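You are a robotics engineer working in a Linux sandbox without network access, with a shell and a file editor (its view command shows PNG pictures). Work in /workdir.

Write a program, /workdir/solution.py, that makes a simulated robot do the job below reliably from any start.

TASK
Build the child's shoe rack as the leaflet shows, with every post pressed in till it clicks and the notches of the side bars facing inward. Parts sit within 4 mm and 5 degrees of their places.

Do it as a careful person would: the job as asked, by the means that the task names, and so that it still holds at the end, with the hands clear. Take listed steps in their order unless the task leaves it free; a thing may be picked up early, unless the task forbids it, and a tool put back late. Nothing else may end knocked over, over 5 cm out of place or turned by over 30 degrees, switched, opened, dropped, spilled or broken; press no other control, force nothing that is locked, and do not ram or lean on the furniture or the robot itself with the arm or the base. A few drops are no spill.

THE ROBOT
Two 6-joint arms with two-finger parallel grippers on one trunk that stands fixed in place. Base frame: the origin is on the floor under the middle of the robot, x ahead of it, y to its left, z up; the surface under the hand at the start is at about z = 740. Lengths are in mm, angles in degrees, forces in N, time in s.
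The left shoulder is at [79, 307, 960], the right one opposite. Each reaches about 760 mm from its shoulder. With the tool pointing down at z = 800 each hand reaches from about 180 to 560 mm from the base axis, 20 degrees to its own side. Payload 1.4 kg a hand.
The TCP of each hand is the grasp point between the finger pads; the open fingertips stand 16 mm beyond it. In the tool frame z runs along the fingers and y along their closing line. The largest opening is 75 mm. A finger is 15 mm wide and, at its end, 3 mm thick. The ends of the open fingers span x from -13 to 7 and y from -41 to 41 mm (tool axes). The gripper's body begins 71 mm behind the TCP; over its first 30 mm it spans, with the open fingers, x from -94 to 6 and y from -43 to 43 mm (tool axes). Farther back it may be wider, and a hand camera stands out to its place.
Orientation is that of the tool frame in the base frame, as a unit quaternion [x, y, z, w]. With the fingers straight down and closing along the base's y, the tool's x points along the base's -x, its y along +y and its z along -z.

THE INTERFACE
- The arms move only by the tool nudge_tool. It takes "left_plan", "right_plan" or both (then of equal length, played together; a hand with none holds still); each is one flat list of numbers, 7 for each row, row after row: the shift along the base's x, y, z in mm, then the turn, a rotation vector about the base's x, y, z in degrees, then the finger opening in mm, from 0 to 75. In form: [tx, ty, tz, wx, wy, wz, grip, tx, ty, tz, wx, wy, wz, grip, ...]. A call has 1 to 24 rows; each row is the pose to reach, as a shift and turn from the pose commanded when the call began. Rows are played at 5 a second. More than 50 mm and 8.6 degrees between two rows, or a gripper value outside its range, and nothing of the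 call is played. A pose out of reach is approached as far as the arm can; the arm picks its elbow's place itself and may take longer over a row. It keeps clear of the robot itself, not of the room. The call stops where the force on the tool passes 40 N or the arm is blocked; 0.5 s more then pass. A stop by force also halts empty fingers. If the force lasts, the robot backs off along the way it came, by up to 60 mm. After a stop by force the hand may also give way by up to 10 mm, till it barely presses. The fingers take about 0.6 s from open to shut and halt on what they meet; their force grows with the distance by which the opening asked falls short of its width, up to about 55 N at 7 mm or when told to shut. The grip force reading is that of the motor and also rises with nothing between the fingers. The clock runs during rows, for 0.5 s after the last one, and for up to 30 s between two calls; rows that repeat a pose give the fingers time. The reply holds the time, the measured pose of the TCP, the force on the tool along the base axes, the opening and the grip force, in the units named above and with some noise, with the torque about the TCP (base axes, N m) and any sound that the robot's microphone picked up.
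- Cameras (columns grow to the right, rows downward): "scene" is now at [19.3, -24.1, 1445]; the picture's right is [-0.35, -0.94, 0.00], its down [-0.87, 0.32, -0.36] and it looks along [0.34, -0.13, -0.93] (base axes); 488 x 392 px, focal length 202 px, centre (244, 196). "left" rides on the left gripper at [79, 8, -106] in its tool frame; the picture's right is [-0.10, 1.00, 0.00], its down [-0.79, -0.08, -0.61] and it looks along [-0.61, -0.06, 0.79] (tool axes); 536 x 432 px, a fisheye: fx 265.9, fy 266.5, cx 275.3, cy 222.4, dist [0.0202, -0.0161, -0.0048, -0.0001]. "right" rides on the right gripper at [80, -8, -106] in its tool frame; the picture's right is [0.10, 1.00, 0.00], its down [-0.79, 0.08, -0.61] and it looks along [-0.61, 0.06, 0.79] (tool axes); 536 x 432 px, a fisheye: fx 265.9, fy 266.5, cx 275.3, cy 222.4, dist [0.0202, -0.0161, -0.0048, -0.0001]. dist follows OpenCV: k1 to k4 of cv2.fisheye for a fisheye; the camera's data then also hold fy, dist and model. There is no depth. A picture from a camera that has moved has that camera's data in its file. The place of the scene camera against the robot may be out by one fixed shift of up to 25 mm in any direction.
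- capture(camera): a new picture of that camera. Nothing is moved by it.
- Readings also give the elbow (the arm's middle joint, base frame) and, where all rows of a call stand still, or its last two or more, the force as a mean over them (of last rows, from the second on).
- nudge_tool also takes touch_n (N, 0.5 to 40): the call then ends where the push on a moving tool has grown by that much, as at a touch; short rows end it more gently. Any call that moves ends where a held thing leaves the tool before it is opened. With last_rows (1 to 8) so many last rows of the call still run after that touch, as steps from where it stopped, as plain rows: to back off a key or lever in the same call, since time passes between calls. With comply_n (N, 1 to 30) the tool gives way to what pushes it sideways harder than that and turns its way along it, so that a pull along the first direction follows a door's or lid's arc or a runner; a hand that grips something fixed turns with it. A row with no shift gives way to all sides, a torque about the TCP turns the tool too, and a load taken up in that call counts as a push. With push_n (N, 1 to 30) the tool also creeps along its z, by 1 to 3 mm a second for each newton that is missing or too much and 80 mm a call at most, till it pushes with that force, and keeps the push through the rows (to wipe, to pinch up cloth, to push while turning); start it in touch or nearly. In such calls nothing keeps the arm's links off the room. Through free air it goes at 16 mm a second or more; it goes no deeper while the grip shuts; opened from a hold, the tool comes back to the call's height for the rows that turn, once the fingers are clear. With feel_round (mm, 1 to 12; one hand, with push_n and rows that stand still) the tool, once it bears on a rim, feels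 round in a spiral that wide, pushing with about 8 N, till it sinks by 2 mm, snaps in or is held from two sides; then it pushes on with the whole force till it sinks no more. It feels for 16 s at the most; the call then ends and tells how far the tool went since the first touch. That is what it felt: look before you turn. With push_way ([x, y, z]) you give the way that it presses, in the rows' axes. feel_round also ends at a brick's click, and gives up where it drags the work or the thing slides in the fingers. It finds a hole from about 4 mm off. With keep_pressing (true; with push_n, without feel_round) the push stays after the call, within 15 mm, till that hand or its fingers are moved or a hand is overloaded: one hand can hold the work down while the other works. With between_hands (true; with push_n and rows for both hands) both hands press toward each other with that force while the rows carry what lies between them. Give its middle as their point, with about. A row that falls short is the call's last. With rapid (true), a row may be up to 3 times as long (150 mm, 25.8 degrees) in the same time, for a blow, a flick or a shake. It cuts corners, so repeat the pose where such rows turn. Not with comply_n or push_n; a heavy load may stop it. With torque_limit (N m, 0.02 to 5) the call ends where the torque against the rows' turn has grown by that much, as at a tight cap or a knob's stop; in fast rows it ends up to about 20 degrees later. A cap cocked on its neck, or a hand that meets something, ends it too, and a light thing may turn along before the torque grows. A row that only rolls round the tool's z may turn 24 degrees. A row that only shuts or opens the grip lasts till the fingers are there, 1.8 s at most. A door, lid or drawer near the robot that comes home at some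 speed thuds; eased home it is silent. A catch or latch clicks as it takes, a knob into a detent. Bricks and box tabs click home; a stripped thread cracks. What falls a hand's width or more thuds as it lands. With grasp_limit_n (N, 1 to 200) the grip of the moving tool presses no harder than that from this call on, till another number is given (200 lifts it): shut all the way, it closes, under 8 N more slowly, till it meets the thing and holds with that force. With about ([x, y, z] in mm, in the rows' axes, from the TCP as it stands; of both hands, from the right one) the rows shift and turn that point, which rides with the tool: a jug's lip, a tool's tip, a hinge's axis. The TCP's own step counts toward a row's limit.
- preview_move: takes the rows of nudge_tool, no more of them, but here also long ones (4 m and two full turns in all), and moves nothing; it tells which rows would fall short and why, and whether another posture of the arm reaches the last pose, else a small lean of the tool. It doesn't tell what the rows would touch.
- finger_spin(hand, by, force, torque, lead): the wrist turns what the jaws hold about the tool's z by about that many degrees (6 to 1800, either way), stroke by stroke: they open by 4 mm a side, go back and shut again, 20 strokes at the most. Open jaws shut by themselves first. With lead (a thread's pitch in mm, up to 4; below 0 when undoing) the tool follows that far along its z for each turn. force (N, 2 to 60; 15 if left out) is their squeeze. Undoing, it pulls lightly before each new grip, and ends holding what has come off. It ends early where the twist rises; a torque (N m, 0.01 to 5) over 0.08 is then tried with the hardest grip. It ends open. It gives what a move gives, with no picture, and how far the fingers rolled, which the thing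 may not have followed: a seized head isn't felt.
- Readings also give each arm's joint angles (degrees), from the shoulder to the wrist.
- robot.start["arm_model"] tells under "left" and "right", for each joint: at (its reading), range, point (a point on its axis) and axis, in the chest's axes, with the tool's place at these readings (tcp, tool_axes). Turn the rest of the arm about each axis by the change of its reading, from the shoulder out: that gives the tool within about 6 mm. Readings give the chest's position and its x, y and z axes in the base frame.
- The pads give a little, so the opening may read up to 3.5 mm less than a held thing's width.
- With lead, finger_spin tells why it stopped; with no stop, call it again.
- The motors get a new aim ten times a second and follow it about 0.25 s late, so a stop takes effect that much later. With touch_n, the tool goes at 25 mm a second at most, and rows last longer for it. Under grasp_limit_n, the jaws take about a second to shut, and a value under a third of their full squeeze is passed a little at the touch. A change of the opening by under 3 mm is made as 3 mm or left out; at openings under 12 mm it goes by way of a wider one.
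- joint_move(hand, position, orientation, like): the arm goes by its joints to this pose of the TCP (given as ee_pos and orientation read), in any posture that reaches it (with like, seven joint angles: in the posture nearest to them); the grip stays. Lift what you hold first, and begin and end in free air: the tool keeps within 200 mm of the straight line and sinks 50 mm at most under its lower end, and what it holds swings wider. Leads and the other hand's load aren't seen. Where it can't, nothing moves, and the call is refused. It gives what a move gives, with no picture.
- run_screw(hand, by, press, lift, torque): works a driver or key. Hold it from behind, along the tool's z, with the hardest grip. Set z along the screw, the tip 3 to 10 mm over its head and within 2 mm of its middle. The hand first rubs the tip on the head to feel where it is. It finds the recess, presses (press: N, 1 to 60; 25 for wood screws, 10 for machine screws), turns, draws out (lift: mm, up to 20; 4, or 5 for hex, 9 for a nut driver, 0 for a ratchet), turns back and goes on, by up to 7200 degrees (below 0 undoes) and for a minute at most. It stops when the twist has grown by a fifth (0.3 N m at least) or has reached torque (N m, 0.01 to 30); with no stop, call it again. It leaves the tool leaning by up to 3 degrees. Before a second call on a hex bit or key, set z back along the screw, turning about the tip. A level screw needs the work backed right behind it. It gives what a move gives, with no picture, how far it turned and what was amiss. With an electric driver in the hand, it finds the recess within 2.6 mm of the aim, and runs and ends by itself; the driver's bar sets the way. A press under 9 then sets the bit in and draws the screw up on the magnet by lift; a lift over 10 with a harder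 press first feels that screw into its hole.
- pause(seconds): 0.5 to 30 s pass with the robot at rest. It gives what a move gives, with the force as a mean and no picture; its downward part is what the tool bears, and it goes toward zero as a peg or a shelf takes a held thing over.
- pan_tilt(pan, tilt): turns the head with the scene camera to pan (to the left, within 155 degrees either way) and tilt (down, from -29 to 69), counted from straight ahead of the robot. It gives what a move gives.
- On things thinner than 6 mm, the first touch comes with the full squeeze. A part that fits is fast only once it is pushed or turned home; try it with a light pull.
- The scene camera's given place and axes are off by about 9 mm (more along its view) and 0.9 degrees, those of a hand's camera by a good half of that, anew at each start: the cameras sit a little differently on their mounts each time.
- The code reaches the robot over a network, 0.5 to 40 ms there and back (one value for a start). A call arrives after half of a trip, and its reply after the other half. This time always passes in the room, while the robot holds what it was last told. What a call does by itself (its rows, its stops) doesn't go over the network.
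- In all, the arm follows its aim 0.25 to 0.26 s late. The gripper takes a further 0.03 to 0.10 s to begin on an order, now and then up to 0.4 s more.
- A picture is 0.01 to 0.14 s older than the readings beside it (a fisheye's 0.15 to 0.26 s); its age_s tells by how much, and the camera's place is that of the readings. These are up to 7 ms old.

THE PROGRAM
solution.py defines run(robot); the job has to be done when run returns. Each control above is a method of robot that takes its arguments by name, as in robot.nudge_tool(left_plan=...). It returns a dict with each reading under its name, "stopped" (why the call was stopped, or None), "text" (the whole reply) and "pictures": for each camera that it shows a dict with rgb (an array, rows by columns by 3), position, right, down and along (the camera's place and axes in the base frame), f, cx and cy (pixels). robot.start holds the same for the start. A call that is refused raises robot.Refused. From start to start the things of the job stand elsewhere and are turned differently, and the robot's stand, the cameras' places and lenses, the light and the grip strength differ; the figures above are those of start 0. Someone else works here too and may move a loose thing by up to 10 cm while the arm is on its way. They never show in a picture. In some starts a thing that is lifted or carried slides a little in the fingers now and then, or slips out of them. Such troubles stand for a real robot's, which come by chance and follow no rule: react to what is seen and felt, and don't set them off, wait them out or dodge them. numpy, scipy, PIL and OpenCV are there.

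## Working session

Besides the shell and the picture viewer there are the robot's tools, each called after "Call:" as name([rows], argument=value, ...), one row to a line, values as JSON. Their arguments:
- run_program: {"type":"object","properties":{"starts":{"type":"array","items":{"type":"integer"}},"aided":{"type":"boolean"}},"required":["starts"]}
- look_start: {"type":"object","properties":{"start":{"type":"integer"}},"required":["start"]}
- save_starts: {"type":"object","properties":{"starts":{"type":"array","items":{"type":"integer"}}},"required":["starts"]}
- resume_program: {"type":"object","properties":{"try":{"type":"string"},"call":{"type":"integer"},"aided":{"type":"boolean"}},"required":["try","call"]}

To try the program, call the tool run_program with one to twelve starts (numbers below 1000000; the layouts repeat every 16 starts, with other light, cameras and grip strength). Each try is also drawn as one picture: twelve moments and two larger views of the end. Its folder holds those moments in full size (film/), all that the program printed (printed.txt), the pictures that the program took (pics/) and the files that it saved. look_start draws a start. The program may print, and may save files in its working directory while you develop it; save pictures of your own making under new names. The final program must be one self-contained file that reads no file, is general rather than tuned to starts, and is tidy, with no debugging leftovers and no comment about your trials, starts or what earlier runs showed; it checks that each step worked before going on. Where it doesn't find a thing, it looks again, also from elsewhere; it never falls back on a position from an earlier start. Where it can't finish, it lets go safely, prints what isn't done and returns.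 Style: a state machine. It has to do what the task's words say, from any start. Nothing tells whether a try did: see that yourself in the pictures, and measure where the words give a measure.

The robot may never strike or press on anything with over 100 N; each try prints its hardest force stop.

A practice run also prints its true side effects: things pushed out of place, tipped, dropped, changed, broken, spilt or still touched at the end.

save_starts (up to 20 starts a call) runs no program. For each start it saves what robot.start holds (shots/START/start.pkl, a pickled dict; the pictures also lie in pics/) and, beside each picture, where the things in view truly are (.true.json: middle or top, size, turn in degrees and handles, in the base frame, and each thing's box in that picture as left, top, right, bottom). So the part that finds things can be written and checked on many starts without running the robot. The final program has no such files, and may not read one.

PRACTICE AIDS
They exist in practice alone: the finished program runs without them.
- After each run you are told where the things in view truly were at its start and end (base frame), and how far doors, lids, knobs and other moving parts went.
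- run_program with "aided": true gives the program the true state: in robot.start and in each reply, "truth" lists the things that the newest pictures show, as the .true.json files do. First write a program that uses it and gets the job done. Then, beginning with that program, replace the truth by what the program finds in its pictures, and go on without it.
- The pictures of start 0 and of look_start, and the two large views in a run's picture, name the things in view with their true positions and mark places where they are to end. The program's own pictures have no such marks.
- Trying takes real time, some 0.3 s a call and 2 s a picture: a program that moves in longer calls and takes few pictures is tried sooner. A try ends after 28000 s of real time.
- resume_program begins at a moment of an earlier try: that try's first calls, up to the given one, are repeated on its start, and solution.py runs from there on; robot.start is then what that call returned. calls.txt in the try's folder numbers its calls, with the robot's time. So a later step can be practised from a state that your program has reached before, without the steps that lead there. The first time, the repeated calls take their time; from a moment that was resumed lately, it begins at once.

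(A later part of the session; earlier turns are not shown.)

View /workdir/v/a.png

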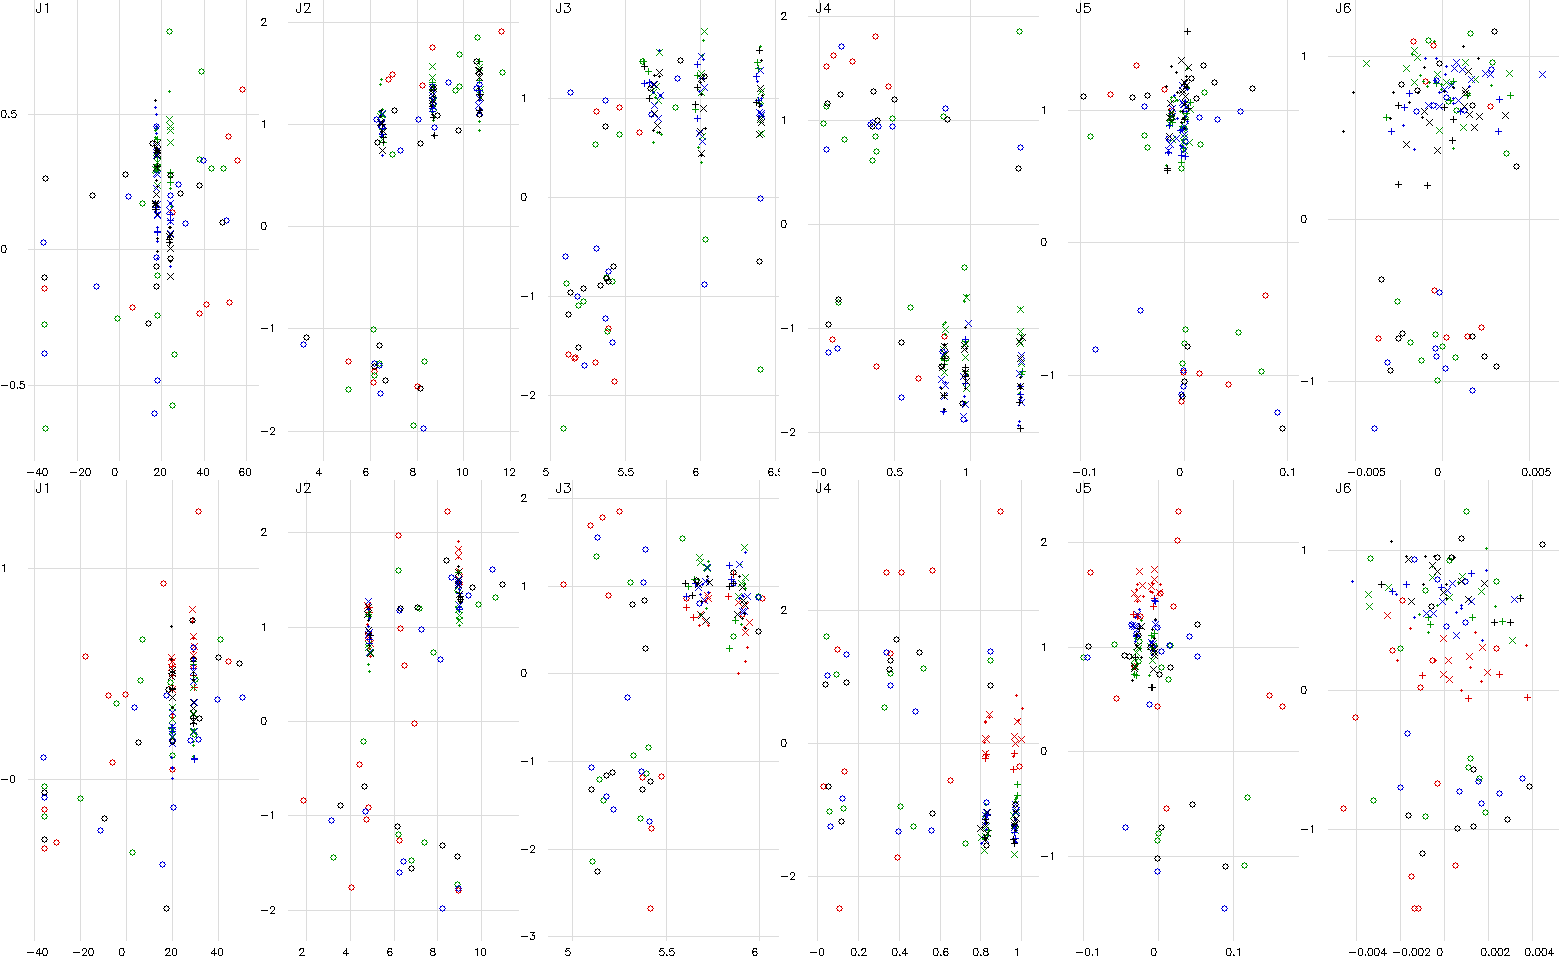

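```bash
cd /workdir/dev; cat > t16.py <<'E'
import sys,pickle; sys.path[:0]=['/workdir/src','/workdir']
from a_geometry import *
np.set_printoptions(precision=2,suppress=True,linewidth=200)
E=[];TE=[]
for ci,s in enumerate((3,9,14)):
    st=pickle.load(open(f'../runs/012_start{s}/start.pkl','rb')); L=pickle.load(open(f'../runs/012_start{s}/log.pkl','rb'))
    for hi,h in enumerate(HANDS):
        k=Kinematics(st,h); grp=[]
        M=[e for e in L if e['kind']=='move' and e['h']==h and e['tag'] in('ilc3','ilc7','cont')]
        for g in range(len(M)//12):
            G=M[g*12:g*12+12]; e=np.array([(m['aims'][-1]-m['q'])/DEG for m in G]); d=e-e.mean(0); E.append(d)
            T=k.forward(G[0]['q']); J=k.jacobian(G[0]['q'],T[:3,3]-[0,0,100]); TE.append(d*DEG@J[:3].T)
            if s==9 and g==0:
                for m,x in zip(G,e): print(m['tag'],x,'q',m['q']/DEG,'raw-fused',np.array(m['r'][h+'_joint angles'])[JOINTS]-m['q']/DEG,m['r'][h+'_contact_force'])
E=np.array(E);TE=np.array(TE)
print(E.reshape(-1,6).std(0)); print(np.corrcoef(E.reshape(-1,6).T)); print(TE.reshape(-1,3).std(0))
for i in range(12): print(i,E[:,i].mean(0),E[:,i].std(0),TE[:,i].std(0))
E
python t16.py
```

```text
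ilc3 [ 0.52  1.31  1.2  -1.73  1.16  0.82] q [17.17 34.92 75.1  40.49 89.49 -0.48] raw-fused [ 0.03 -0.02 -0.    0.01  0.01 -0.02] [-0.2, 0.1, 2.7]
ilc3 [ 0.5   1.27  1.39 -1.88  0.99  0.99] q [17.31 34.68 75.12 40.22 89.82 -0.79] raw-fused [-0.01  0.02 -0.02 -0.02 -0.02 -0.01] [0.5, 0.4, 3.5]
ilc3 [ 0.46  1.23  1.19 -1.44  0.95  0.86] q [17.33 34.67 75.49 39.62 89.68 -0.49] raw-fused [-0.03  0.03  0.01 -0.02  0.02 -0.01] [0.5, 0.9, 2.5]
ilc3 [ 0.43  1.37  1.07 -1.65  0.91  0.94] q [17.32 34.7  76.7  38.8  89.69 -0.7 ] raw-fused [-0.02 -0.   -0.   -0.    0.01  0.  ] [0.9, 0.5, 2.7]
ilc7 [ 0.38  1.25  1.42 -1.84  1.04  0.92] q [17.31 34.98 74.88 40.61 89.6  -0.59] raw-fused [-0.01  0.02  0.02 -0.01 -0.   -0.01] [1.0, 0.0, 2.7]
ilc7 [ 0.35  1.19  0.64 -1.45  0.81  0.8 ] q [17.32 34.7  76.08 39.68 89.87 -0.5 ] raw-fused [-0.02  0.    0.02  0.02  0.03 -0.  ] [0.0, 0.8, 1.8]
ilc7 [ 0.28  1.11  1.11 -1.73  0.88  0.89] q [17.36 34.71 74.84 40.34 89.58 -0.71] raw-fused [-0.06 -0.01 -0.04 -0.04  0.02  0.01] [1.2, 0.4, 2.3]
ilc7 [ 0.22  1.53  0.56 -0.95  1.03  0.97] q [17.35 34.42 77.12 37.81 89.5  -0.69] raw-fused [-0.05 -0.02 -0.02 -0.01  0.   -0.01] [0.5, 0.3, 2.3]
cont [ 0.15  1.33  0.8  -1.11  0.65  0.54] q [17.37 35.21 77.21 37.71 90.02 -0.19] raw-fused [ 0.03 -0.01 -0.01 -0.01 -0.02 -0.01] [-0.1, 0.0, 1.9]
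cont [ 0.15  1.3   1.34 -1.52  0.65  0.54] q [17.36 35.43 77.51 37.09 90.02 -0.2 ] raw-fused [ 0.04 -0.03 -0.01  0.01 -0.02 -0.  ] [0.3, 0.4, 1.4]
ilc3 [ 0.17  0.88  1.06 -1.56  0.67  0.58] q [ 24.2    6.   113.69  36.29  92.01   3.97] raw-fused [ 0.   -0.    0.01  0.01 -0.01  0.03] [1.1, 0.6, 1.5]
ilc3 [ 0.05  1.09  1.03 -1.51  0.94  0.89] q [ 24.09   5.08 113.77  35.98  91.41   3.28] raw-fused [ 0.01  0.02  0.03  0.02 -0.01  0.02] [1.5, 0.5, 2.9]
ilc3 [ 0.06  1.46  0.89 -1.25  0.93  0.56] q [20.19 21.89 94.71 33.61 90.99  1.99] raw-fused [ 0.01  0.01 -0.01 -0.01  0.01  0.01] [0.1, 0.6, 2.9]
ilc3 [ 0.    1.21  1.38 -1.49  1.05  0.35] q [19.9  22.   94.11 33.91 90.8   1.8 ] raw-fused [-0.   -0.   -0.01 -0.01  0.   -0.  ] [0.5, -0.4, 2.5]
ilc3 [ 0.1   1.48  0.88 -1.24  1.25  0.86] q [19.75 21.48 95.11 33.41 90.72  1.09] raw-fused [ 0.05  0.02 -0.01 -0.01 -0.02  0.01] [-0.6, -0.7, 3.1]
ilc3 [ 0.05  1.4   0.87 -1.14  0.97  0.52] q [19.9  22.18 95.75 32.07 91.2   1.94] raw-fused [ 0.    0.02  0.05  0.03  0.   -0.04] [-0.2, 0.1, 2.2]
ilc7 [ 0.32  1.47  0.71 -1.04  1.02  0.64] q [19.93 21.88 94.89 33.4  90.89  1.91] raw-fused [-0.03  0.02  0.01 -0.    0.01 -0.01] [1.3, -0.7, 2.4]
ilc7 [ 0.25  1.44  0.89 -1.01  1.04  0.65] q [19.91 21.77 94.43 33.64 90.9   1.59] raw-fused [-0.01  0.03 -0.03 -0.04  0.    0.01] [0.6, -0.9, 1.5]
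ilc7 [ 0.17  1.51  0.72 -0.92  0.98  0.55] q [19.93 21.69 94.78 33.57 90.98  1.7 ] raw-fused [-0.03  0.01  0.02  0.03  0.02 -0.  ] [0.5, 1.0, 2.2]
ilc7 [ 0.2   1.22  1.25 -1.27  1.21  0.64] q [19.82 22.39 95.2  32.52 90.69  1.51] raw-fused [-0.02  0.01 -0.   -0.02  0.01 -0.01] [0.8, 0.3, 3.1]
cont [ 0.25  1.19  1.08 -1.34  1.44  0.73] q [19.8  22.42 96.7  31.19 90.69  1.5 ] raw-fused [-0.   -0.02  0.    0.01  0.01 -0.  ] [-0.2, 0.1, 2.0]
cont [ 0.23  1.35  1.24 -1.43  1.44  0.76] q [19.82 22.55 97.3  30.22 90.69  1.48] raw-fused [-0.02  0.05  0.   -0.02  0.01  0.02] [1.1, -0.1, 1.9]
ilc3 [ 0.57  1.09  1.02 -1.5   1.2   0.78] q [ 29.09  -5.83 125.2   36.62  93.69   8.58] raw-fused [ 0.01  0.03  0.   -0.02  0.01  0.02] [-0.4, -0.8, 2.6]
ilc3 [ 0.54  1.18  0.93 -1.29  1.28  0.68] q [ 29.29  -6.43 125.3   36.21  93.81   8.5 ] raw-fused [ 0.01  0.03 -0.   -0.01 -0.01  0.  ] [-0.3, -1.1, 1.9]
[0.11 0.18 0.27 0.23 0.16 0.16]
[[ 1.   -0.    0.03 -0.06  0.33  0.39]
 [-0.    1.   -0.53  0.38  0.02  0.03]
 [ 0.03 -0.53  1.   -0.85 -0.14 -0.04]
 [-0.06  0.38 -0.85  1.    0.11  0.05]
 [ 0.33  0.02 -0.14  0.11  1.    0.66]
 [ 0.39  0.03 -0.04  0.05  0.66  1.  ]]
[0.9  0.92 1.33]
0 [ 0.03  0.09 -0.14  0.09  0.13  0.09] [0.15 0.2  0.33 0.2  0.16 0.17] [0.99 0.89 0.64]
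1 [ 0.01  0.    0.   -0.    0.07  0.07] [0.15 0.15 0.37 0.29 0.14 0.17] [0.95 0.9  1.17]
2 [ 0.05  0.01 -0.1   0.14  0.04  0.08] [0.08 0.19 0.21 0.14 0.14 0.13] [1.02 0.43 1.91]
3 [-0.01 -0.03  0.1  -0.04 -0.04  0.03] [0.11 0.15 0.26 0.23 0.15 0.14] [0.61 0.87 1.05]
4 [ 0.04 -0.    0.1  -0.03 -0.02  0.03] [0.06 0.14 0.28 0.22 0.1  0.11] [0.55 0.73 1.19]
5 [ 0.02  0.03 -0.02  0.01 -0.06 -0.03] [0.05 0.08 0.19 0.14 0.11 0.12] [0.84 0.63 1.18]
6 [-0.03  0.03 -0.03  0.03 -0.05 -0.04] [0.05 0.15 0.3  0.31 0.14 0.15] [0.81 0.49 0.73]
7 [-0.03  0.01  0.07 -0.   -0.05 -0.06] [0.04 0.18 0.26 0.22 0.15 0.14] [0.49 0.86 0.7 ]
8 [-0.01  0.06  0.07 -0.09  0.   -0.05] [0.09 0.15 0.23 0.26 0.19 0.16] [0.46 0.81 0.84]
9 [-0.04  0.09  0.01 -0.   -0.06 -0.07] [0.06 0.15 0.28 0.19 0.19 0.16] [0.71 0.7  0.78]
10 [ 0.04 -0.14  0.01 -0.09  0.05  0.  ] [0.15 0.21 0.13 0.1  0.19 0.15] [0.6  1.37 1.36]
11 [-0.04 -0.15 -0.07 -0.03  0.   -0.06] [0.17 0.2  0.22 0.22 0.15 0.17] [0.84 1.07 1.15]
```

```bash
cd /workdir/dev; cat > t16.py <<'E'
import sys,pickle; sys.path[:0]=['/workdir/src','/workdir']
from a_geometry import *
np.set_printoptions(precision=2,suppress=True,linewidth=200)
K=np.array([80,80,80,10,10,10.])
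E=[];W=[];C=[]
for ci,s in enumerate((3,9,14)):
    st=pickle.load(open(f'../runs/012_start{s}/start.pkl','rb')); L=pickle.load(open(f'../runs/012_start{s}/log.pkl','rb'))
    for hi,h in enumerate(HANDS):
        k=Kinematics(st,h); grp=[]
        M=[e for e in L if e['kind']=='move' and e['h']==h and e['tag'] in('ilc3','ilc7','cont')]
        for g in range(len(M)//10):
            G=M[g*10:g*10+10]; e=np.array([(m['aims'][-1]-m['q'])/DEG for m in G]); E.append(e-e.mean(0))
            w=[];c=[]
            for m in G:
                T=k.forward(m['q']); J=k.jacobian(m['q'],T[:3,3]); J[:3]/=1000
                w.append(-J.T@np.r_[m['r'][h+'_contact_force'],m['r'][h+'_ft_torque']]/K/DEG); c.append(between(T,k.forward(m['aims'][-1]))*[1,1,1,1/DEG,1/DEG,1/DEG])
            w=np.array(w); c=np.array(c); W.append(w-w.mean(0)); C.append(c-c.mean(0))
            if s==9 and g==0 and hi==0:
                for m,x,y,z in zip(G,e,w,c): print(m['tag'],x,y,z)
                print(G[0]['r']['text'])
            print(s,h,g,e.mean(0),w.mean(0))
E,W,C=[np.array(x) for x in(E,W,C)]
print(E.reshape(-1,6).std(0),W.reshape(-1,6).std(0),[np.corrcoef(E[...,j].ravel(),W[...,j].ravel())[0,1].round(2) for j in range(6)])
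print(C.reshape(-1,6).std(0)); print(np.corrcoef(C.reshape(-1,6).T))
for lag in(1,2,4): print(lag,(C[:,lag:]-C[:,:-lag]).reshape(-1,6).std(0))
for i in range(1,10): print(i,(C[:,i]-C[:,i-1]).std(0))
E
python t16.py
```

```text
3 left 0 [ 0.34  1.36  1.06 -1.18  0.94  0.77] [ 0.09  0.69  0.56  1.38 -0.04  0.25]
3 left 1 [ 0.35  1.09  1.01 -1.18  0.91  0.87] [ 0.14  0.49  0.44  0.29 -0.42  0.38]
3 left 2 [ 0.35  1.28  1.04 -1.18  0.86  0.86] [ 0.11  0.63  0.54  1.38 -0.08  0.27]
3 right 0 [ 0.24  1.24  0.92 -1.03  1.    0.69] [0.03 0.57 0.46 0.81 0.07 0.27]
3 right 1 [ 0.3   0.85  1.09 -1.25  0.92  0.61] [ 0.1   0.33  0.38  0.28 -0.44  0.48]
ilc3 [ 0.52  1.31  1.2  -1.73  1.16  0.82] [-0.05  0.87  0.54  0.49  0.15  0.5 ] [ -0.26  -1.86 -15.55   0.82   0.56   0.75]
ilc3 [ 0.5   1.27  1.39 -1.88  0.99  0.99] [ 0.14  1.16  0.84  1.66 -0.24  0.44] [ -0.52  -2.22 -16.02   0.58   0.62   0.85]
ilc3 [ 0.46  1.23  1.19 -1.44  0.95  0.86] [ 0.32  0.81  0.58  1.01 -0.55  0.42] [ -1.29  -1.57 -15.25   0.68   0.82   0.76]
ilc3 [ 0.43  1.37  1.07 -1.65  0.91  0.94] [ 0.2   0.88  0.7   1.61 -0.4   0.61] [ -0.24  -1.83 -15.32   0.55   0.65   0.84]
ilc7 [ 0.38  1.25  1.42 -1.84  1.04  0.92] [0.06 0.9  0.75 1.99 0.14 0.24] [ -0.48  -0.91 -16.16   0.69   0.65   0.93]
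ilc7 [ 0.35  1.19  0.64 -1.45  0.81  0.8 ] [ 0.25  0.53  0.3  -0.16 -0.33  0.23] [  1.37  -1.78 -11.66   0.41   0.26   0.75]
ilc7 [ 0.28  1.11  1.11 -1.73  0.88  0.89] [ 0.18  0.78  0.69  2.09 -0.31  0.76] [  0.8   -0.89 -13.37   0.45   0.37   0.93]
ilc7 [ 0.22  1.53  0.56 -0.95  1.03  0.97] [0.08 0.75 0.56 1.12 0.   0.6 ] [ -0.15   0.32 -14.76   0.73   0.97   1.13]
cont [ 0.15  1.33  0.8  -1.11  0.65  0.54] [-0.05  0.6   0.38  0.34  0.52  0.11] [ -0.64   0.39 -14.25   0.6    0.88   0.64]
cont [ 0.15  1.3   1.34 -1.52  0.65  0.54] [ 0.13  0.43  0.3   0.39 -0.33  0.38] [ -1.66   0.63 -16.48   0.62   0.97   0.64]
t: 34.2
left_ee_pos: [539.2, 150.8, 918.1]
left_orientation: [0.149, 0.955, -0.042, 0.251]
left_contact_force: [-0.2, 0.1, 2.7]
left_mean force: [0.29, 0.47, 2.02]
left_ft_torque: [0.04, 0.07, -0.09]
left_grip_width: 75.0
left_grasp_force: 0.1
left_joint angles: [17.2, 34.9, 0.0, 75.1, 40.5, 89.5, -0.5]
left_elbow: [223.0, 248.8, 1176.0]
right_ee_pos: [297.5, -473.3, 1021.0]
right_orientation: [0.299, 0.95, -0.033, 0.084]
right_contact_force: [2.5, -1.0, 1.9]
right_mean force: [2.56, -1.58, 1.62]
right_ft_torque: [0.07, 0.02, -0.03]
right_grip_width: 75.0
right_grasp_force: 0.0
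right_joint angles: [-35.7, 5.5, 0.0, 88.5, 75.6, 90.5, -0.8]
right_elbow: [97.1, -327.1, 1222.9]
left joints allow a turn about the tool's z of: [120.0, -120.0]
chest position: [0.0, -0.1, 959.9]
chest axes: [[1.0, 0.0, 0.0], [0.0, 1.0, 0.0], [0.0, 0.0, 1.0]]
head pan, tilt: [-6.0, 56.2]
9 left 0 [ 0.34  1.29  1.07 -1.53  0.91  0.83] [ 0.13  0.77  0.57  1.05 -0.14  0.43]
9 left 1 [ 0.09  0.95  1.09 -1.59  0.85  0.78] [ 0.1   0.5   0.53  0.78 -0.28  0.47]
9 left 2 [ 0.1   1.21  0.99 -1.61  0.93  0.74] [0.07 0.59 0.5  1.14 0.04 0.3 ]
9 right 0 [ 0.16  1.37  0.99 -1.21  1.13  0.63] [0.01 0.68 0.57 1.09 0.19 0.33]
9 right 1 [ 0.4   0.97  0.99 -1.2   1.2   0.66] [ 0.13  0.39  0.42  0.24 -0.44  0.53]
14 left 0 [ 0.27  1.37  0.86 -1.33  1.1   0.73] [ 0.13  0.61  0.38  0.25 -0.08  0.45]
14 left 1 [ 0.02  0.95  1.01 -1.42  0.98  0.59] [0.05 0.48 0.43 0.32 0.02 0.32]
14 left 2 [ 0.25  1.15  1.   -1.5   1.17  0.7 ] [ 0.21  0.53  0.37  0.48 -0.35  0.51]
14 right 0 [ 0.49  1.43  0.83 -1.22  0.94  0.81] [ 0.22  0.49  0.37  0.43 -0.49  0.4 ]
14 right 1 [ 0.38  0.98  0.93 -1.28  0.96  0.75] [ 0.11  0.28  0.26 -0.3  -0.43  0.49]
[0.11 0.15 0.25 0.22 0.17 0.15] [0.15 0.13 0.16 0.75 0.49 0.17] [np.float64(0.11), np.float64(0.0), np.float64(0.1), np.float64(-0.08), np.float64(0.02), np.float64(0.06)]
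[0.68 0.72 1.01 0.11 0.15 0.19]
[[ 1.    0.02  0.45 -0.07 -0.38  0.07]
 [ 0.02  1.   -0.11  0.17  0.07  0.48]
 [ 0.45 -0.11  1.   -0.1  -0.57 -0.02]
 [-0.07  0.17 -0.1   1.    0.01  0.31]
 [-0.38  0.07 -0.57  0.01  1.   -0.06]
 [ 0.07  0.48 -0.02  0.31 -0.06  1.  ]]
1 [0.8  0.68 1.43 0.13 0.18 0.21]
2 [0.91 0.93 1.54 0.15 0.23 0.26]
4 [1.03 1.11 1.5  0.17 0.24 0.28]
1 [0.96 0.77 1.18 0.14 0.11 0.23]
2 [0.83 0.59 2.23 0.14 0.19 0.24]
3 [0.78 0.65 1.59 0.14 0.17 0.23]
4 [0.99 1.06 1.41 0.13 0.2  0.2 ]
5 [0.73 0.57 1.45 0.12 0.18 0.15]
6 [0.64 0.51 1.   0.09 0.12 0.21]
7 [0.73 0.69 1.14 0.14 0.21 0.23]
8 [0.54 0.58 0.99 0.1  0.19 0.21]
9 [0.55 0.4  1.02 0.09 0.1  0.12]
```

```bash
cd /workdir/dev; sed -n 26,29p ../runs/012_start9/calls.txt | cut -c1-700; cat > t17.py <<'E'
import sys,pickle; sys.path[:0]=['/workdir/src','/workdir']
from a_geometry import *
np.set_printoptions(precision=2,suppress=True,linewidth=200)
X=[];Y=[]
U=np.array([1,1,1,1/DEG,1/DEG,1/DEG])
for ci,s in enumerate((3,9,14)):
    st=pickle.load(open(f'../runs/012_start{s}/start.pkl','rb')); L=pickle.load(open(f'../runs/012_start{s}/log.pkl','rb'))
    for hi,h in enumerate(HANDS):
        k=Kinematics(st,h)
        M=[e for e in L if e['kind']=='move' and e['h']==h]
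        for a,b in zip(M,M[1:]):
            if a['tag'] in('ilc3','ilc7') and b['tag'] in('ilc3','ilc7'):
                row=between(k.forward(a['aims'][-1]),k.forward(b['aims'][-1]))*U
                got=between(k.forward(a['q']),k.forward(b['q']))*U
                X.append(row);Y.append(got-row)
X,Y=np.array(X),np.array(Y)
for j in range(6):
    print(j,'corr with row',np.corrcoef(X[:,j],Y[:,j])[0,1].round(2),'slope',np.polyfit(X[:,j],Y[:,j],1),[ (r,np.corrcoef(np.round(X[:,j]/r)*r-X[:,j],Y[:,j])[0,1].round(2)) for r in (1,.5,.2,.1)])
E
python t17.py
```

```text
26 47.3 s nudge_tool
27 50.2 s nudge_tool
28 53.1 s nudge_tool
29 54.0 s nudge_tool
0 corr with row 0.07 slope [0.06 0.05] [(1, np.float64(-0.22)), (0.5, np.float64(0.13)), (0.2, np.float64(-0.12)), (0.1, np.float64(0.02))]
1 corr with row -0.41 slope [-0.3  -0.02] [(1, np.float64(0.09)), (0.5, np.float64(0.0)), (0.2, np.float64(0.16)), (0.1, np.float64(-0.06))]
2 corr with row 0.09 slope [0.03 0.05] [(1, np.float64(-0.01)), (0.5, np.float64(-0.04)), (0.2, np.float64(-0.05)), (0.1, np.float64(-0.08))]
3 corr with row 0.32 slope [ 0.27 -0.  ] [(1, np.float64(-0.24)), (0.5, np.float64(-0.13)), (0.2, np.float64(0.01)), (0.1, np.float64(0.04))]
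4 corr with row -0.09 slope [-0.05 -0.01] [(1, np.float64(-0.06)), (0.5, np.float64(-0.09)), (0.2, np.float64(0.01)), (0.1, np.float64(0.08))]
5 corr with row 0.34 slope [ 0.35 -0.02] [(1, np.float64(-0.38)), (0.5, np.float64(-0.1)), (0.2, np.float64(-0.12)), (0.1, np.float64(-0.14))]
```

```bash
cd /workdir; cat > build.py <<'E'
"""Joins src/*.py into one file.  usage: build.py OUT [extra files appended]"""
import glob,sys
parts=[open(f).read().strip('\n') for f in sorted(glob.glob('/workdir/src/[a-z]_*.py'))+sys.argv[2:]]
open(sys.argv[1],'w').write('\n\n\n'.join(parts)+'\n')
E
cat > src/b_shapes.py <<'E'
# ---------------------------------------------------------------- shapes

RING = np.array([[np.cos(a), np.sin(a), 0] for a in np.arange(24) * np.pi / 12])


def spaced(a, b, step):
    """Points spread evenly between a and b, the ends left out."""
    a, b = np.asarray(a, float), np.asarray(b, float)
    n = max(1, int(norm(b - a) / step))
    return a + (np.arange(n)[:, None] + 0.5) / n * (b - a)


def cast_balls(balls, eye, rays):
    """How far each ray goes till it meets each ball (x, y, z, r)."""
    offset = balls[:, :3] - eye
    along = rays @ offset.T
    square = along ** 2 - np.sum(offset ** 2, 1) + balls[:, 3] ** 2
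    depth = np.sqrt(np.maximum(square, 0))
    return np.where((square > 0) & (along + depth > 0), along - depth, np.inf)


class Shape:
    """Boxes (x0, x1, y0, y1, z0, z1), tubes (x, y, z0, z1, r), domes (x, y, z, r, height), dark holes (x, y, z, r)."""

    def __init__(self, boxes=(), tubes=(), domes=(), holes=(), step=5.0):
        self.boxes = np.array(boxes, float).reshape(-1, 3, 2)
        self.tubes = np.array(tubes, float).reshape(-1, 5)
        self.domes = np.array(domes, float).reshape(-1, 5)
        self.holes = np.array(holes, float).reshape(-1, 4)
        self.step = step
        lines = []
        for box, axis, i, j in itertools.product(self.boxes, range(3), range(2), range(2)):
            ends = box.T.copy()
            ends[:, axis - 1], ends[:, axis - 2] = box[axis - 1, i], box[axis - 2, j]
            lines.append((spaced(*ends, step), np.eye(3)[axis]))
        for x, y, z0, z1, r in self.tubes:
            lines += [(RING * r + [x, y, z], np.cross(UP, RING)) for z in (z0, z1)]
        self.lines = lines
        self.points = np.vstack([p for p, _ in lines] + [[[x, y, z + h]] for x, y, z, _, h in self.domes])
        self.low, self.high = self.points.min(0), self.points.max(0)
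        self.ball = np.r_[self.low + self.high, norm(self.high - self.low)] / 2

    def outline(self, eye, focal):
        """Points of the silhouette seen from the eye, with the direction that leads out of it."""
        lines = list(self.lines)
        for x, y, z0, z1, r in self.tubes:
            toward = np.r_[eye[:2] - [x, y], 0]
            spread = np.arccos(min(r / (norm(toward) + 1e-9), 1))
            for side in (-spread, spread):
                foot = r * unit(turned(UP, side, toward)) + [x, y, 0]
                lines.append((spaced(foot + z0 * UP, foot + z1 * UP, 3), UP))
        for x, y, z, r, height in self.domes:
            size = np.array([r, r, height])
            toward = (eye - [x, y, z]) / size
            ring = apply(aligned(UP, unit(toward)), RING)
            rim = toward / (toward @ toward) + np.sqrt(max(1 - 1 / (toward @ toward), 0)) * ring
            lines.append((rim * size + [x, y, z], np.cross(toward, ring) * size))
        points = np.vstack([p for p, _ in lines])
        rays = points - eye
        out = unit(np.cross(np.vstack([np.broadcast_to(d, p.shape) for p, d in lines]), rays))
        a, b = (self.cast(eye, unit(rays + k * out)) for k in (-0.05, 0.05))
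        edge = (np.isinf(a) ^ np.isinf(b)) & (np.abs(np.minimum(a, b) - norm(rays)) < 5)
        points, rays, out = points[edge], rays[edge], np.where(np.isinf(a)[:, None], -out, out)[edge]
        pixel = out * norm(rays)[:, None] / focal
        clear = np.isinf(self.cast(eye, unit(rays + 2.5 * pixel))) & np.isfinite(self.cast(eye, unit(rays - 2 * pixel)))
        return points[clear], out[clear]

    def cast(self, eye, rays):
        """How far each ray goes till it meets the shape; inf if it never does."""
        rays = np.where(np.abs(rays) < 1e-9, 1e-9, rays)
        ends = (self.boxes - eye[:, None]) / rays[:, None, :, None]
        enter, leave = np.minimum(ends[..., 0], ends[..., 1]).max(2), np.maximum(ends[..., 0], ends[..., 1]).min(2)
        hits = [np.where((enter < leave) & (enter > 0), enter, np.inf)]
        offset = eye[:2] - self.tubes[:, :2]
        a, b = np.sum(rays[:, :2] ** 2, 1)[:, None], rays[:, :2] @ offset.T
        root = np.sqrt(np.maximum(b * b - a * (np.sum(offset ** 2, 1) - self.tubes[:, 4] ** 2), 0))
        z0, z1 = ((self.tubes[:, i] - eye[2]) / rays[:, 2:] for i in (2, 3))
        enter, leave = np.maximum((-b - root) / a, np.minimum(z0, z1)), np.minimum((root - b) / a, np.maximum(z0, z1))
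        hits.append(np.where((enter < leave) & (enter > 0), enter, np.inf))
        for x, y, z, r, height in self.domes:
            squash = np.array([1, 1, r / height])
            ball = np.array([[x, y, z * squash[2], r]])
            hits.append(cast_balls(ball, eye * squash, unit(rays * squash)) / norm(rays * squash)[:, None])
        return np.hstack(hits).min(1)

    def shows_hole(self, eye, rays):
        found = np.zeros(len(rays), bool)
        for x, y, z, r in self.holes:
            found |= norm(eye[:2] + rays[:, :2] * (z - eye[2]) / (rays[:, 2:] + 1e-9) - [x, y]) < r
        return found

    def distance(self, points):
        beyond = np.abs(points[:, None] - self.boxes.mean(2)) - (self.boxes[..., 1] - self.boxes[..., 0]) / 2
        tubes = self.tubes.copy()
        tubes[:, 3] = self.high[2]
        around = np.stack([norm(points[:, None, :2] - tubes[:, :2]) - tubes[:, 4],
                           np.maximum(tubes[:, 2] - points[:, 2:], points[:, 2:] - tubes[:, 3])], -1)
        return np.hstack([norm(np.maximum(d, 0)) + np.minimum(d.max(2), 0) for d in (beyond, around)]).min(1)


class Rod(Shape):
    """A glossy rod along z, of which a band of the given half width stands out in a picture."""

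    def __init__(self, radius, length, band):
        super().__init__(tubes=[(0, 0, -length / 2, length / 2, radius)])
        self.radius, self.half, self.band = radius, length / 2, band

    def outline(self, eye, focal):
        toward = unit(eye * [1, 1, 0])
        side = np.cross(UP, toward)
        axis = spaced((3 - self.half) * UP, (self.half - 3) * UP, self.half / 24)
        points, out = [axis + self.band * side, axis - self.band * side], [0 * axis + side, 0 * axis - side]
        for end in (-UP, UP):
            across = np.linspace(-0.6, 0.6, 6)[:, None] * self.band / self.radius
            facing = across * side + np.sqrt(1 - across ** 2) * toward
            points.append(self.radius * facing + self.half * end)
            square = unit(np.cross(np.cross(UP, facing), points[-1] - eye))
            out.append(square * np.sign(square @ end)[:, None])
        return np.vstack(points), np.vstack(out)


# ---------------------------------------------------------------- the parts, as the leaflet's kit has them

SOCKET_X, SOCKET_Y, NOTCH_PITCH = 155.8, 72.5, 40.5
SOCKETS = [(x, y) for x in (-SOCKET_X, SOCKET_X) for y in (-SOCKET_Y, SOCKET_Y)]
POST_MIDDLE, STOREY, BAR_FOOT, RAIL_MIDDLE = 67.0, 122.0, 108.0, 133.0
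BLOCK_HOLES = [(x, y) for x in (-25, 25) for y in (-75, -25, 25, 75)]


class Kind:
    """A kind of thing: its shape and colour, its long axis, and the ways in which it can lie on the table."""

    def __init__(self, name, shape, colour, axis, rests, width=0.0, weight=0.0):
        self.name, self.shape, self.colour, self.rests = name, shape, colour, rests
        self.width, self.weight = width, weight
        self.axis = np.eye(3)["xyz".index(axis)]
        self.round = isinstance(shape, Rod)
        size = shape.high - shape.low
        self.length, self.breadth = size @ self.axis, np.median(size)
        self.ends = shape.ball[:3] + np.outer([-0.5, 0.5], self.axis * (self.length - self.breadth))
        self.balls = np.array([np.r_[p, self.breadth / 2] for p in np.linspace(*self.ends, int(self.length / 16))])


def bar_shape(capped):
    """A side bar along y; its notches open upward and toward +x."""
    cuts = [-61] + [y + d for y in (-NOTCH_PITCH, 0, NOTCH_PITCH) for d in (-7.25, 7.25)] + [61]
    boxes = [(-9.2, 9.2, -61, 61, 8.4, 19), (-9.2, -6, -61, 61, 19, 33.7)]
    boxes += [(-6, 9.2, y0, y1, 19, 33.7) for y0, y1 in zip(cuts[::2], cuts[1::2])]
    ends = (-SOCKET_Y, SOCKET_Y)
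    if capped:
        return Shape(boxes, [(0, y, 0, 31.5, 12.5) for y in ends], [(0, y, 30, 12.9, 8.4) for y in ends], step=3)
    return Shape(boxes, [(0, y, 0, 40, 12.5) for y in ends], holes=[(0, y, 40, 11) for y in ends], step=3)


def shelf_shape():
    boxes = [(x - 9, x + 9, -62.5, 62.5, 4.5, 19.5) for x in (-SOCKET_X, SOCKET_X)]
    boxes += [(-150, 150, y - 11.5, y + 11.5, 11.5, 17.5) for y in np.arange(-1.5, 2) * 32.1]
    return Shape(boxes, [(x, y, 7, 26, 12.5) for x, y in SOCKETS], holes=[(x, y, 26, 11) for x, y in SOCKETS], step=7)


def bar_rests(height):
    lying = [at(0, 0, 12.5) @ turn("z", -90) @ turn("y", roll) @ at(0, 0, -height / 2) for roll in (90, -90)]
    return [turn("z", -90)] + lying


SHELF = Kind("shelf", shelf_shape(), "teal", "x", [np.eye(4)])
BLOCK = Kind("post block", Shape([(-45, 45, -97, 97, 0, 30)], step=6), "wood", "y", [turn("z", -90)])
POST = Kind("post", Rod(8, 118, 7.55), "black", "z", [at(0, 0, 8) @ turn("y", 90)], 16, 0.25)
RAIL = Kind("rail", Rod(6, 320, 4.2), "silver", "z", [at(0, 0, 14) @ turn("y", 90)], 12, 0.6)
MIDDLE_BAR = Kind("middle bar", bar_shape(False), "teal", "y", bar_rests(40), 18.4, 0.4)
TOP_BAR = Kind("top bar", bar_shape(True), "orange", "y", bar_rests(38), 18.4, 0.4)
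BARS = (MIDDLE_BAR, TOP_BAR)
KIT = [SHELF, BLOCK] + [POST] * 8 + [MIDDLE_BAR] * 2 + [TOP_BAR] * 2 + [RAIL] * 6


# ---------------------------------------------------------------- the robot's own shape

MOUNTS = {"left": pose(expm(np.radians([-28.44, -31.35, 91.78])), [78.85, 7.82, -105.57]),
          "right": pose(expm(np.radians([-30.6, -27.74, 81.11])), [79.26, -7.82, -106.42])}
FINGER = np.array([  # z, thickness, bevel of the inner face, x of the back edge
    [-71, 10, 3, -50], [-45, 22, 2.9, -50], [-42, 20.24, 2.78, -47.77], [-32, 16.14, 2.15, -40.6],
    [-20, 11.09, 1.43, -32.88], [-9, 6.84, 0.8, -26.06], [-2, 5.71, 0.31, -21.54], [6, 4.24, 0.05, -15.89],
    [13, 3.13, 0.11, -9.23], [16, 2.79, 0, -6.4]])
FINGER_FRONT = 5.7
WIDE = 75.0


def finger_at(z):
    return [np.interp(z, FINGER[:, 0], FINGER[:, i]) for i in (1, 2, 3)]


def finger_edges():
    """The three edges of each wide open finger that its camera sees."""
    z = np.r_[15.5, 15, 14, np.arange(13, -42, -1.5)]
    thickness, bevel, back = finger_at(z)
    front = FINGER_FRONT + 0 * z
    return np.array([np.c_[x, side * (WIDE / 2 + y), z] for side in (-1, 1)
                     for x, y in ((front, thickness), (front, bevel), (back, 0 * z))])


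@functools.lru_cache(maxsize=None)
def hand_balls(opening):
    """Balls (x, y, z, r) in tool axes that fill the hand, and the room that each is to be given."""
    balls = []
    for side, z in itertools.product((-1, 1), (14.4, 7, -2, -11, -21, -33, -46, -61)):
        thickness, _, back = finger_at(z)
        r = thickness / 2 + 0.2
        balls += [(x, side * (opening + thickness) / 2, z, r, max(0, -z / 12))
                  for x in np.linspace(back + r, FINGER_FRONT - r, 3)]
    balls += [(x, y, -86, 17, 8) for x in (-79, -56, -32, -9) for y in (-28, 0, 28)]
    balls += [(-44, 0, z, 36, 12) for z in (-125, -160, -195)]
    balls += [(15, 0, -112, 12, 8), (40, 0, -120, 12, 8), (65, 0, -126, 12, 8), (86, 0, -115, 21, 8)]
    return np.array(balls)[:, :4], np.array(balls)[:, 4]


def moved_balls(T, balls):
    centres = apply(T, balls[:, :3])
    return np.concatenate([centres, np.broadcast_to(balls[:, 3:], centres.shape[:-1] + (1,))], -1)


LINK_BALLS = 13


def arm_balls(kin, q, opening):
    """The balls of the hand and then, from the wrist to the foot, those of the links; with their room."""
    points, _ = kin.joint_lines(q)
    shoulder, elbow, wrist, yaw = (points[..., i, :] for i in (1, 2, 3, 4))
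    centres = [yaw] + [wrist + k * (elbow - wrist) for k in (0, 0.2, 0.4, 0.6, 0.8)]
    centres += [elbow + k * (shoulder - elbow) for k in (0, 0.2, 0.4, 0.6, 0.8, 1)] + [shoulder - 40 * UP]
    radii = np.array([42, 42, 40, 45, 50, 55, 55, 45, 42, 42, 42, 50, 50.0])
    links = np.concatenate([np.stack(centres, -2), np.broadcast_to(radii[:, None], q.shape[:-1] + (LINK_BALLS, 1))], -1)
    balls, room = hand_balls(round(opening))
    return np.concatenate([moved_balls(kin.forward(q), balls), links], -2), np.r_[room, [15] * LINK_BALLS]
E
sed -i 's/^import itertools$/import functools\nimport itertools/' src/a_geometry.py
cat > src/c_belief.py <<'E'
# ---------------------------------------------------------------- what is believed about the arms and the things

def spread(shift, degrees):
    """Covariance of a twist from its standard deviations along and about the three axes."""
    return np.diag(np.r_[np.broadcast_to(shift, 3), np.broadcast_to(degrees, 3) * DEG] ** 2)


def carried(covariance, frame, T):
    """The covariance of a twist in the axes of the frame, as that of pose T in its own axes."""
    A = adjoint(inv(T) @ frame)
    return A @ covariance @ A.T


def local(A, B):
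    """The twist, in the axes of A, that leads to B."""
    return between(np.eye(4), inv(A) @ B)


class Thing:
    """One thing of the kit. Its pose is None while it is not found, and counts from the tool while it is held."""

    def __init__(self, kind, slot):
        self.kind, self.slot = kind, slot
        self.pose = self.hand = self.base = None
        self.built = False
        self.side = 0.0
        self.seen = self.misses = 0


class Belief:
    """A Kalman filter over the errors of both arms' joints, the cameras' mounts and the poses of the things.

    A joint truly stands at its reading plus an offset, its play, its sag under the arm's weight and a slow drift.
    """

    PLAY = np.array([0.22, 0.16, 0.1, 0.08, 0.12, 0.1]) * DEG
    SAG = np.array([0, 0.1, 0.1, 0.5, 0.5, 0]) * DEG
    USUAL_TORQUE = np.array([0, 7, 5.5, 0.5, 0, 0])
    DRIFT = np.array([0.12, 0.12, 0.15, 0.15, 0.15, 0.15]) * DEG

    def __init__(self, start):
        self.kin = {hand: Kinematics(start, hand) for hand in HANDS}
        self.joints = {"left": slice(0, 24), "right": slice(24, 48)}
        self.lenses = {"left": slice(48, 54), "right": slice(54, 60), "scene": slice(60, 66)}
        self.things = [Thing(kind, slice(66 + 6 * i, 72 + 6 * i)) for i, kind in enumerate(KIT)]
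        self.shelf, self.block = self.things[:2]
        self.size = self.things[-1].slot.stop
        self.P = np.zeros((self.size, self.size))
        self.errors = {hand: np.r_[np.zeros(6), self.PLAY, self.SAG, np.zeros(6)] for hand in HANDS}
        self.mounts = dict(MOUNTS, scene=np.eye(4))
        self.q, self.lean, self.opening = {}, {}, {}
        for hand in HANDS:
            deviations = np.r_[np.full(6, 1.8 * DEG), np.full(6, 0.06 * DEG), 0.7 * self.SAG, self.DRIFT]
            self.P[self.joints[hand], self.joints[hand]] = np.diag(deviations ** 2)
            self.P[self.lenses[hand], self.lenses[hand]] = spread([2.5, 2.5, 7], 0.35)
        self.P[self.lenses["scene"], self.lenses["scene"]] = spread(16, 0.7)

    def of(self, *kinds):
        return [t for t in self.things if t.kind in kinds]

    def known(self):
        return [t for t in self.things if t.pose is not None]

    def held(self, hand):
        return next((t for t in self.things if t.hand == hand), None)

    def group(self, thing):
        """The thing and all that stands in it."""
        return [thing] + [t for t in self.known() if t.base is thing]

    # The arms.

    def moved(self, hand, q, lean, opening):
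        """Takes new joint readings, and the side (-1 to 1) toward which each joint was last driven."""
        if hand in self.q:
            keep = np.exp(-norm(q - self.q[hand]) / (60 * DEG))
            drift = np.arange(self.size)[self.joints[hand]][18:]
            self.errors[hand][18:] *= keep
            self.P[drift] *= keep
            self.P[:, drift] *= keep
            self.P[drift, drift] += (1 - keep ** 2) * self.DRIFT ** 2 + (0.04 * DEG * (lean - self.lean[hand])) ** 2
        self.q[hand], self.lean[hand], self.opening[hand] = q, lean, opening

    def error_terms(self, hand, q, lean):
        sag = self.kin[hand].weight_torque(q) - self.USUAL_TORQUE
        return np.hstack([np.eye(6), np.diag(-lean), np.diag(sag), np.eye(6)])

    def joint_error(self, hand, q, lean):
        return self.error_terms(hand, q, lean) @ self.errors[hand]

    def angles(self, hand):
        return self.q[hand] + self.joint_error(hand, self.q[hand], self.lean[hand])

    def tool(self, hand):
        return self.kin[hand].forward(self.angles(hand))

    def arm(self, hand):
        return arm_balls(self.kin[hand], self.angles(hand), self.opening[hand])[0]

    # Poses, and how they move (as twists in the base frame) with the filter's state.

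    def camera(self, name):
        return self.tool(name) @ self.mounts[name] if name in HANDS else self.mounts[name]

    def where(self, thing):
        return self.tool(thing.hand) @ thing.pose if thing.hand else thing.pose

    def hand_moves(self, hand):
        moves = np.zeros((6, self.size))
        if hand in HANDS:
            terms = self.error_terms(hand, self.q[hand], self.lean[hand])
            moves[:, self.joints[hand]] = self.kin[hand].jacobian(self.angles(hand), np.zeros(3)) @ terms
        return moves

    def camera_moves(self, name):
        moves = self.hand_moves(name)
        moves[:, self.lenses[name]] = adjoint(self.camera(name))
        return moves

    def thing_moves(self, thing):
        moves = self.hand_moves(thing.hand)
        moves[:, thing.slot] = adjoint(self.where(thing))
        return moves

    def doubt(self, thing, moves):
        """Covariance of the thing's pose, in its own axes, against something that moves as given."""
        A = adjoint(inv(self.where(thing))) @ (self.thing_moves(thing) - moves)
        return A @ self.P @ A.T

    # Measurements.

    def observe(self, residual, information, slope):
        """Weighs in a cost r' H r / 2 + slope' r; residual() gives the twist r and its derivative by the state."""
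        total = np.zeros(self.size)
        for _ in range(3):
            r, A = residual()
            PA = self.P @ A.T
            gain = PA @ np.linalg.inv(np.eye(6) + information @ A @ PA)
            step = -gain @ (information @ (r - A @ total) + slope) - total
            total += step
            for hand in HANDS:
                self.errors[hand] += step[self.joints[hand]]
            for name, slot in self.lenses.items():
                self.mounts[name] = self.mounts[name] @ twist(step[slot])
            for thing in self.known():
                thing.pose = thing.pose @ twist(step[thing.slot])
            if np.abs(A @ step)[:3].max() < 1.5 and np.abs(A @ step)[3:].max() < 0.5 * DEG:
                break
        self.P -= gain @ information @ PA.T
        self.P = (self.P + self.P.T) / 2

    def observe_thing(self, name, thing, fit):
        def residual():
            T = self.where(thing)
            moves = self.thing_moves(thing) - self.camera_moves(name)
            return local(self.camera(name) @ fit.pose, T), adjoint(inv(T)) @ moves
        self.observe(residual, fit.information, fit.slope)

    def observe_mount(self, hand, mount, information, slope):
        self.observe(lambda: (local(mount, self.mounts[hand]), np.eye(self.size)[self.lenses[hand]]), information, slope)

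    # Things that are moved.

    def derive(self, thing, A, noise):
        """From now on the thing's error is A times the state, plus noise."""
        rows = A @ self.P
        self.P[thing.slot], self.P[:, thing.slot] = rows, rows.T
        self.P[thing.slot, thing.slot] = rows @ A.T + noise

    def put(self, thing, T, noise, base=None):
        """Sets a thing down at T, by itself or fixed to a base."""
        thing.pose, thing.hand, thing.base, thing.misses = T, None, base, 0
        moves = self.thing_moves(base) if base else np.zeros((6, self.size))
        self.derive(thing, adjoint(inv(T)) @ moves, noise)

    def loosen(self, thing, frame, covariance):
        """The thing, with all that stands in it, may have moved by a twist in the axes of the frame."""
        A = np.zeros((self.size, 6))
        for member in self.group(thing):
            A[member.slot] = adjoint(inv(self.where(member)) @ frame)
        self.P += A @ covariance @ A.T

    def hand_to(self, thing, hand):
        """The thing stays where it is, and rides with the hand (or, for None, with nothing) from now on."""
        T = self.where(thing)
        self.derive(thing, adjoint(inv(T)) @ (self.thing_moves(thing) - self.hand_moves(hand)), 0)
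        thing.pose, thing.hand, thing.base = inv(self.tool(hand)) @ T if hand else T, hand, None

    def clamp(self, thing):
        """The jaws have centred the held thing and laid it against their faces."""
        R, y = thing.pose[:3, :3], np.array([0, 1.0, 0])
        if thing.kind.round:
            T = aligned(R[:, 2], unit(R[:, 2] * [1, 0, 1])) @ thing.pose
        else:
            face = R[:, 0] if abs(R[1, 0]) > abs(R[1, 2]) else R[:, 2]
            T = aligned(face, np.sign(face[1]) * y) @ thing.pose
        thing.pose = shifted(T, -y * apply(T, thing.kind.shape.ball[:3])[1])
        A = adjoint(thing.pose)
        free = np.linalg.solve(A, np.diag([1, 0, 1, 0, 1, 0]) @ A)
        noise = carried(spread([1, 0.25, 1], [0.3, 1.5, 0.3]), np.eye(4), thing.pose)
        self.derive(thing, free @ np.eye(self.size)[thing.slot], noise)

    def turn_round(self, thing):
        """A bar's notches are on its other side."""
        thing.pose = thing.pose @ turn("z", 180)
        self.derive(thing, adjoint(turn("z", 180)) @ np.eye(self.size)[thing.slot], 0)

    def lose(self, thing):
        thing.pose = thing.hand = thing.base = None
        thing.built, thing.side, thing.misses = False, 0.0, 0
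E
```

```text
(no output)
```

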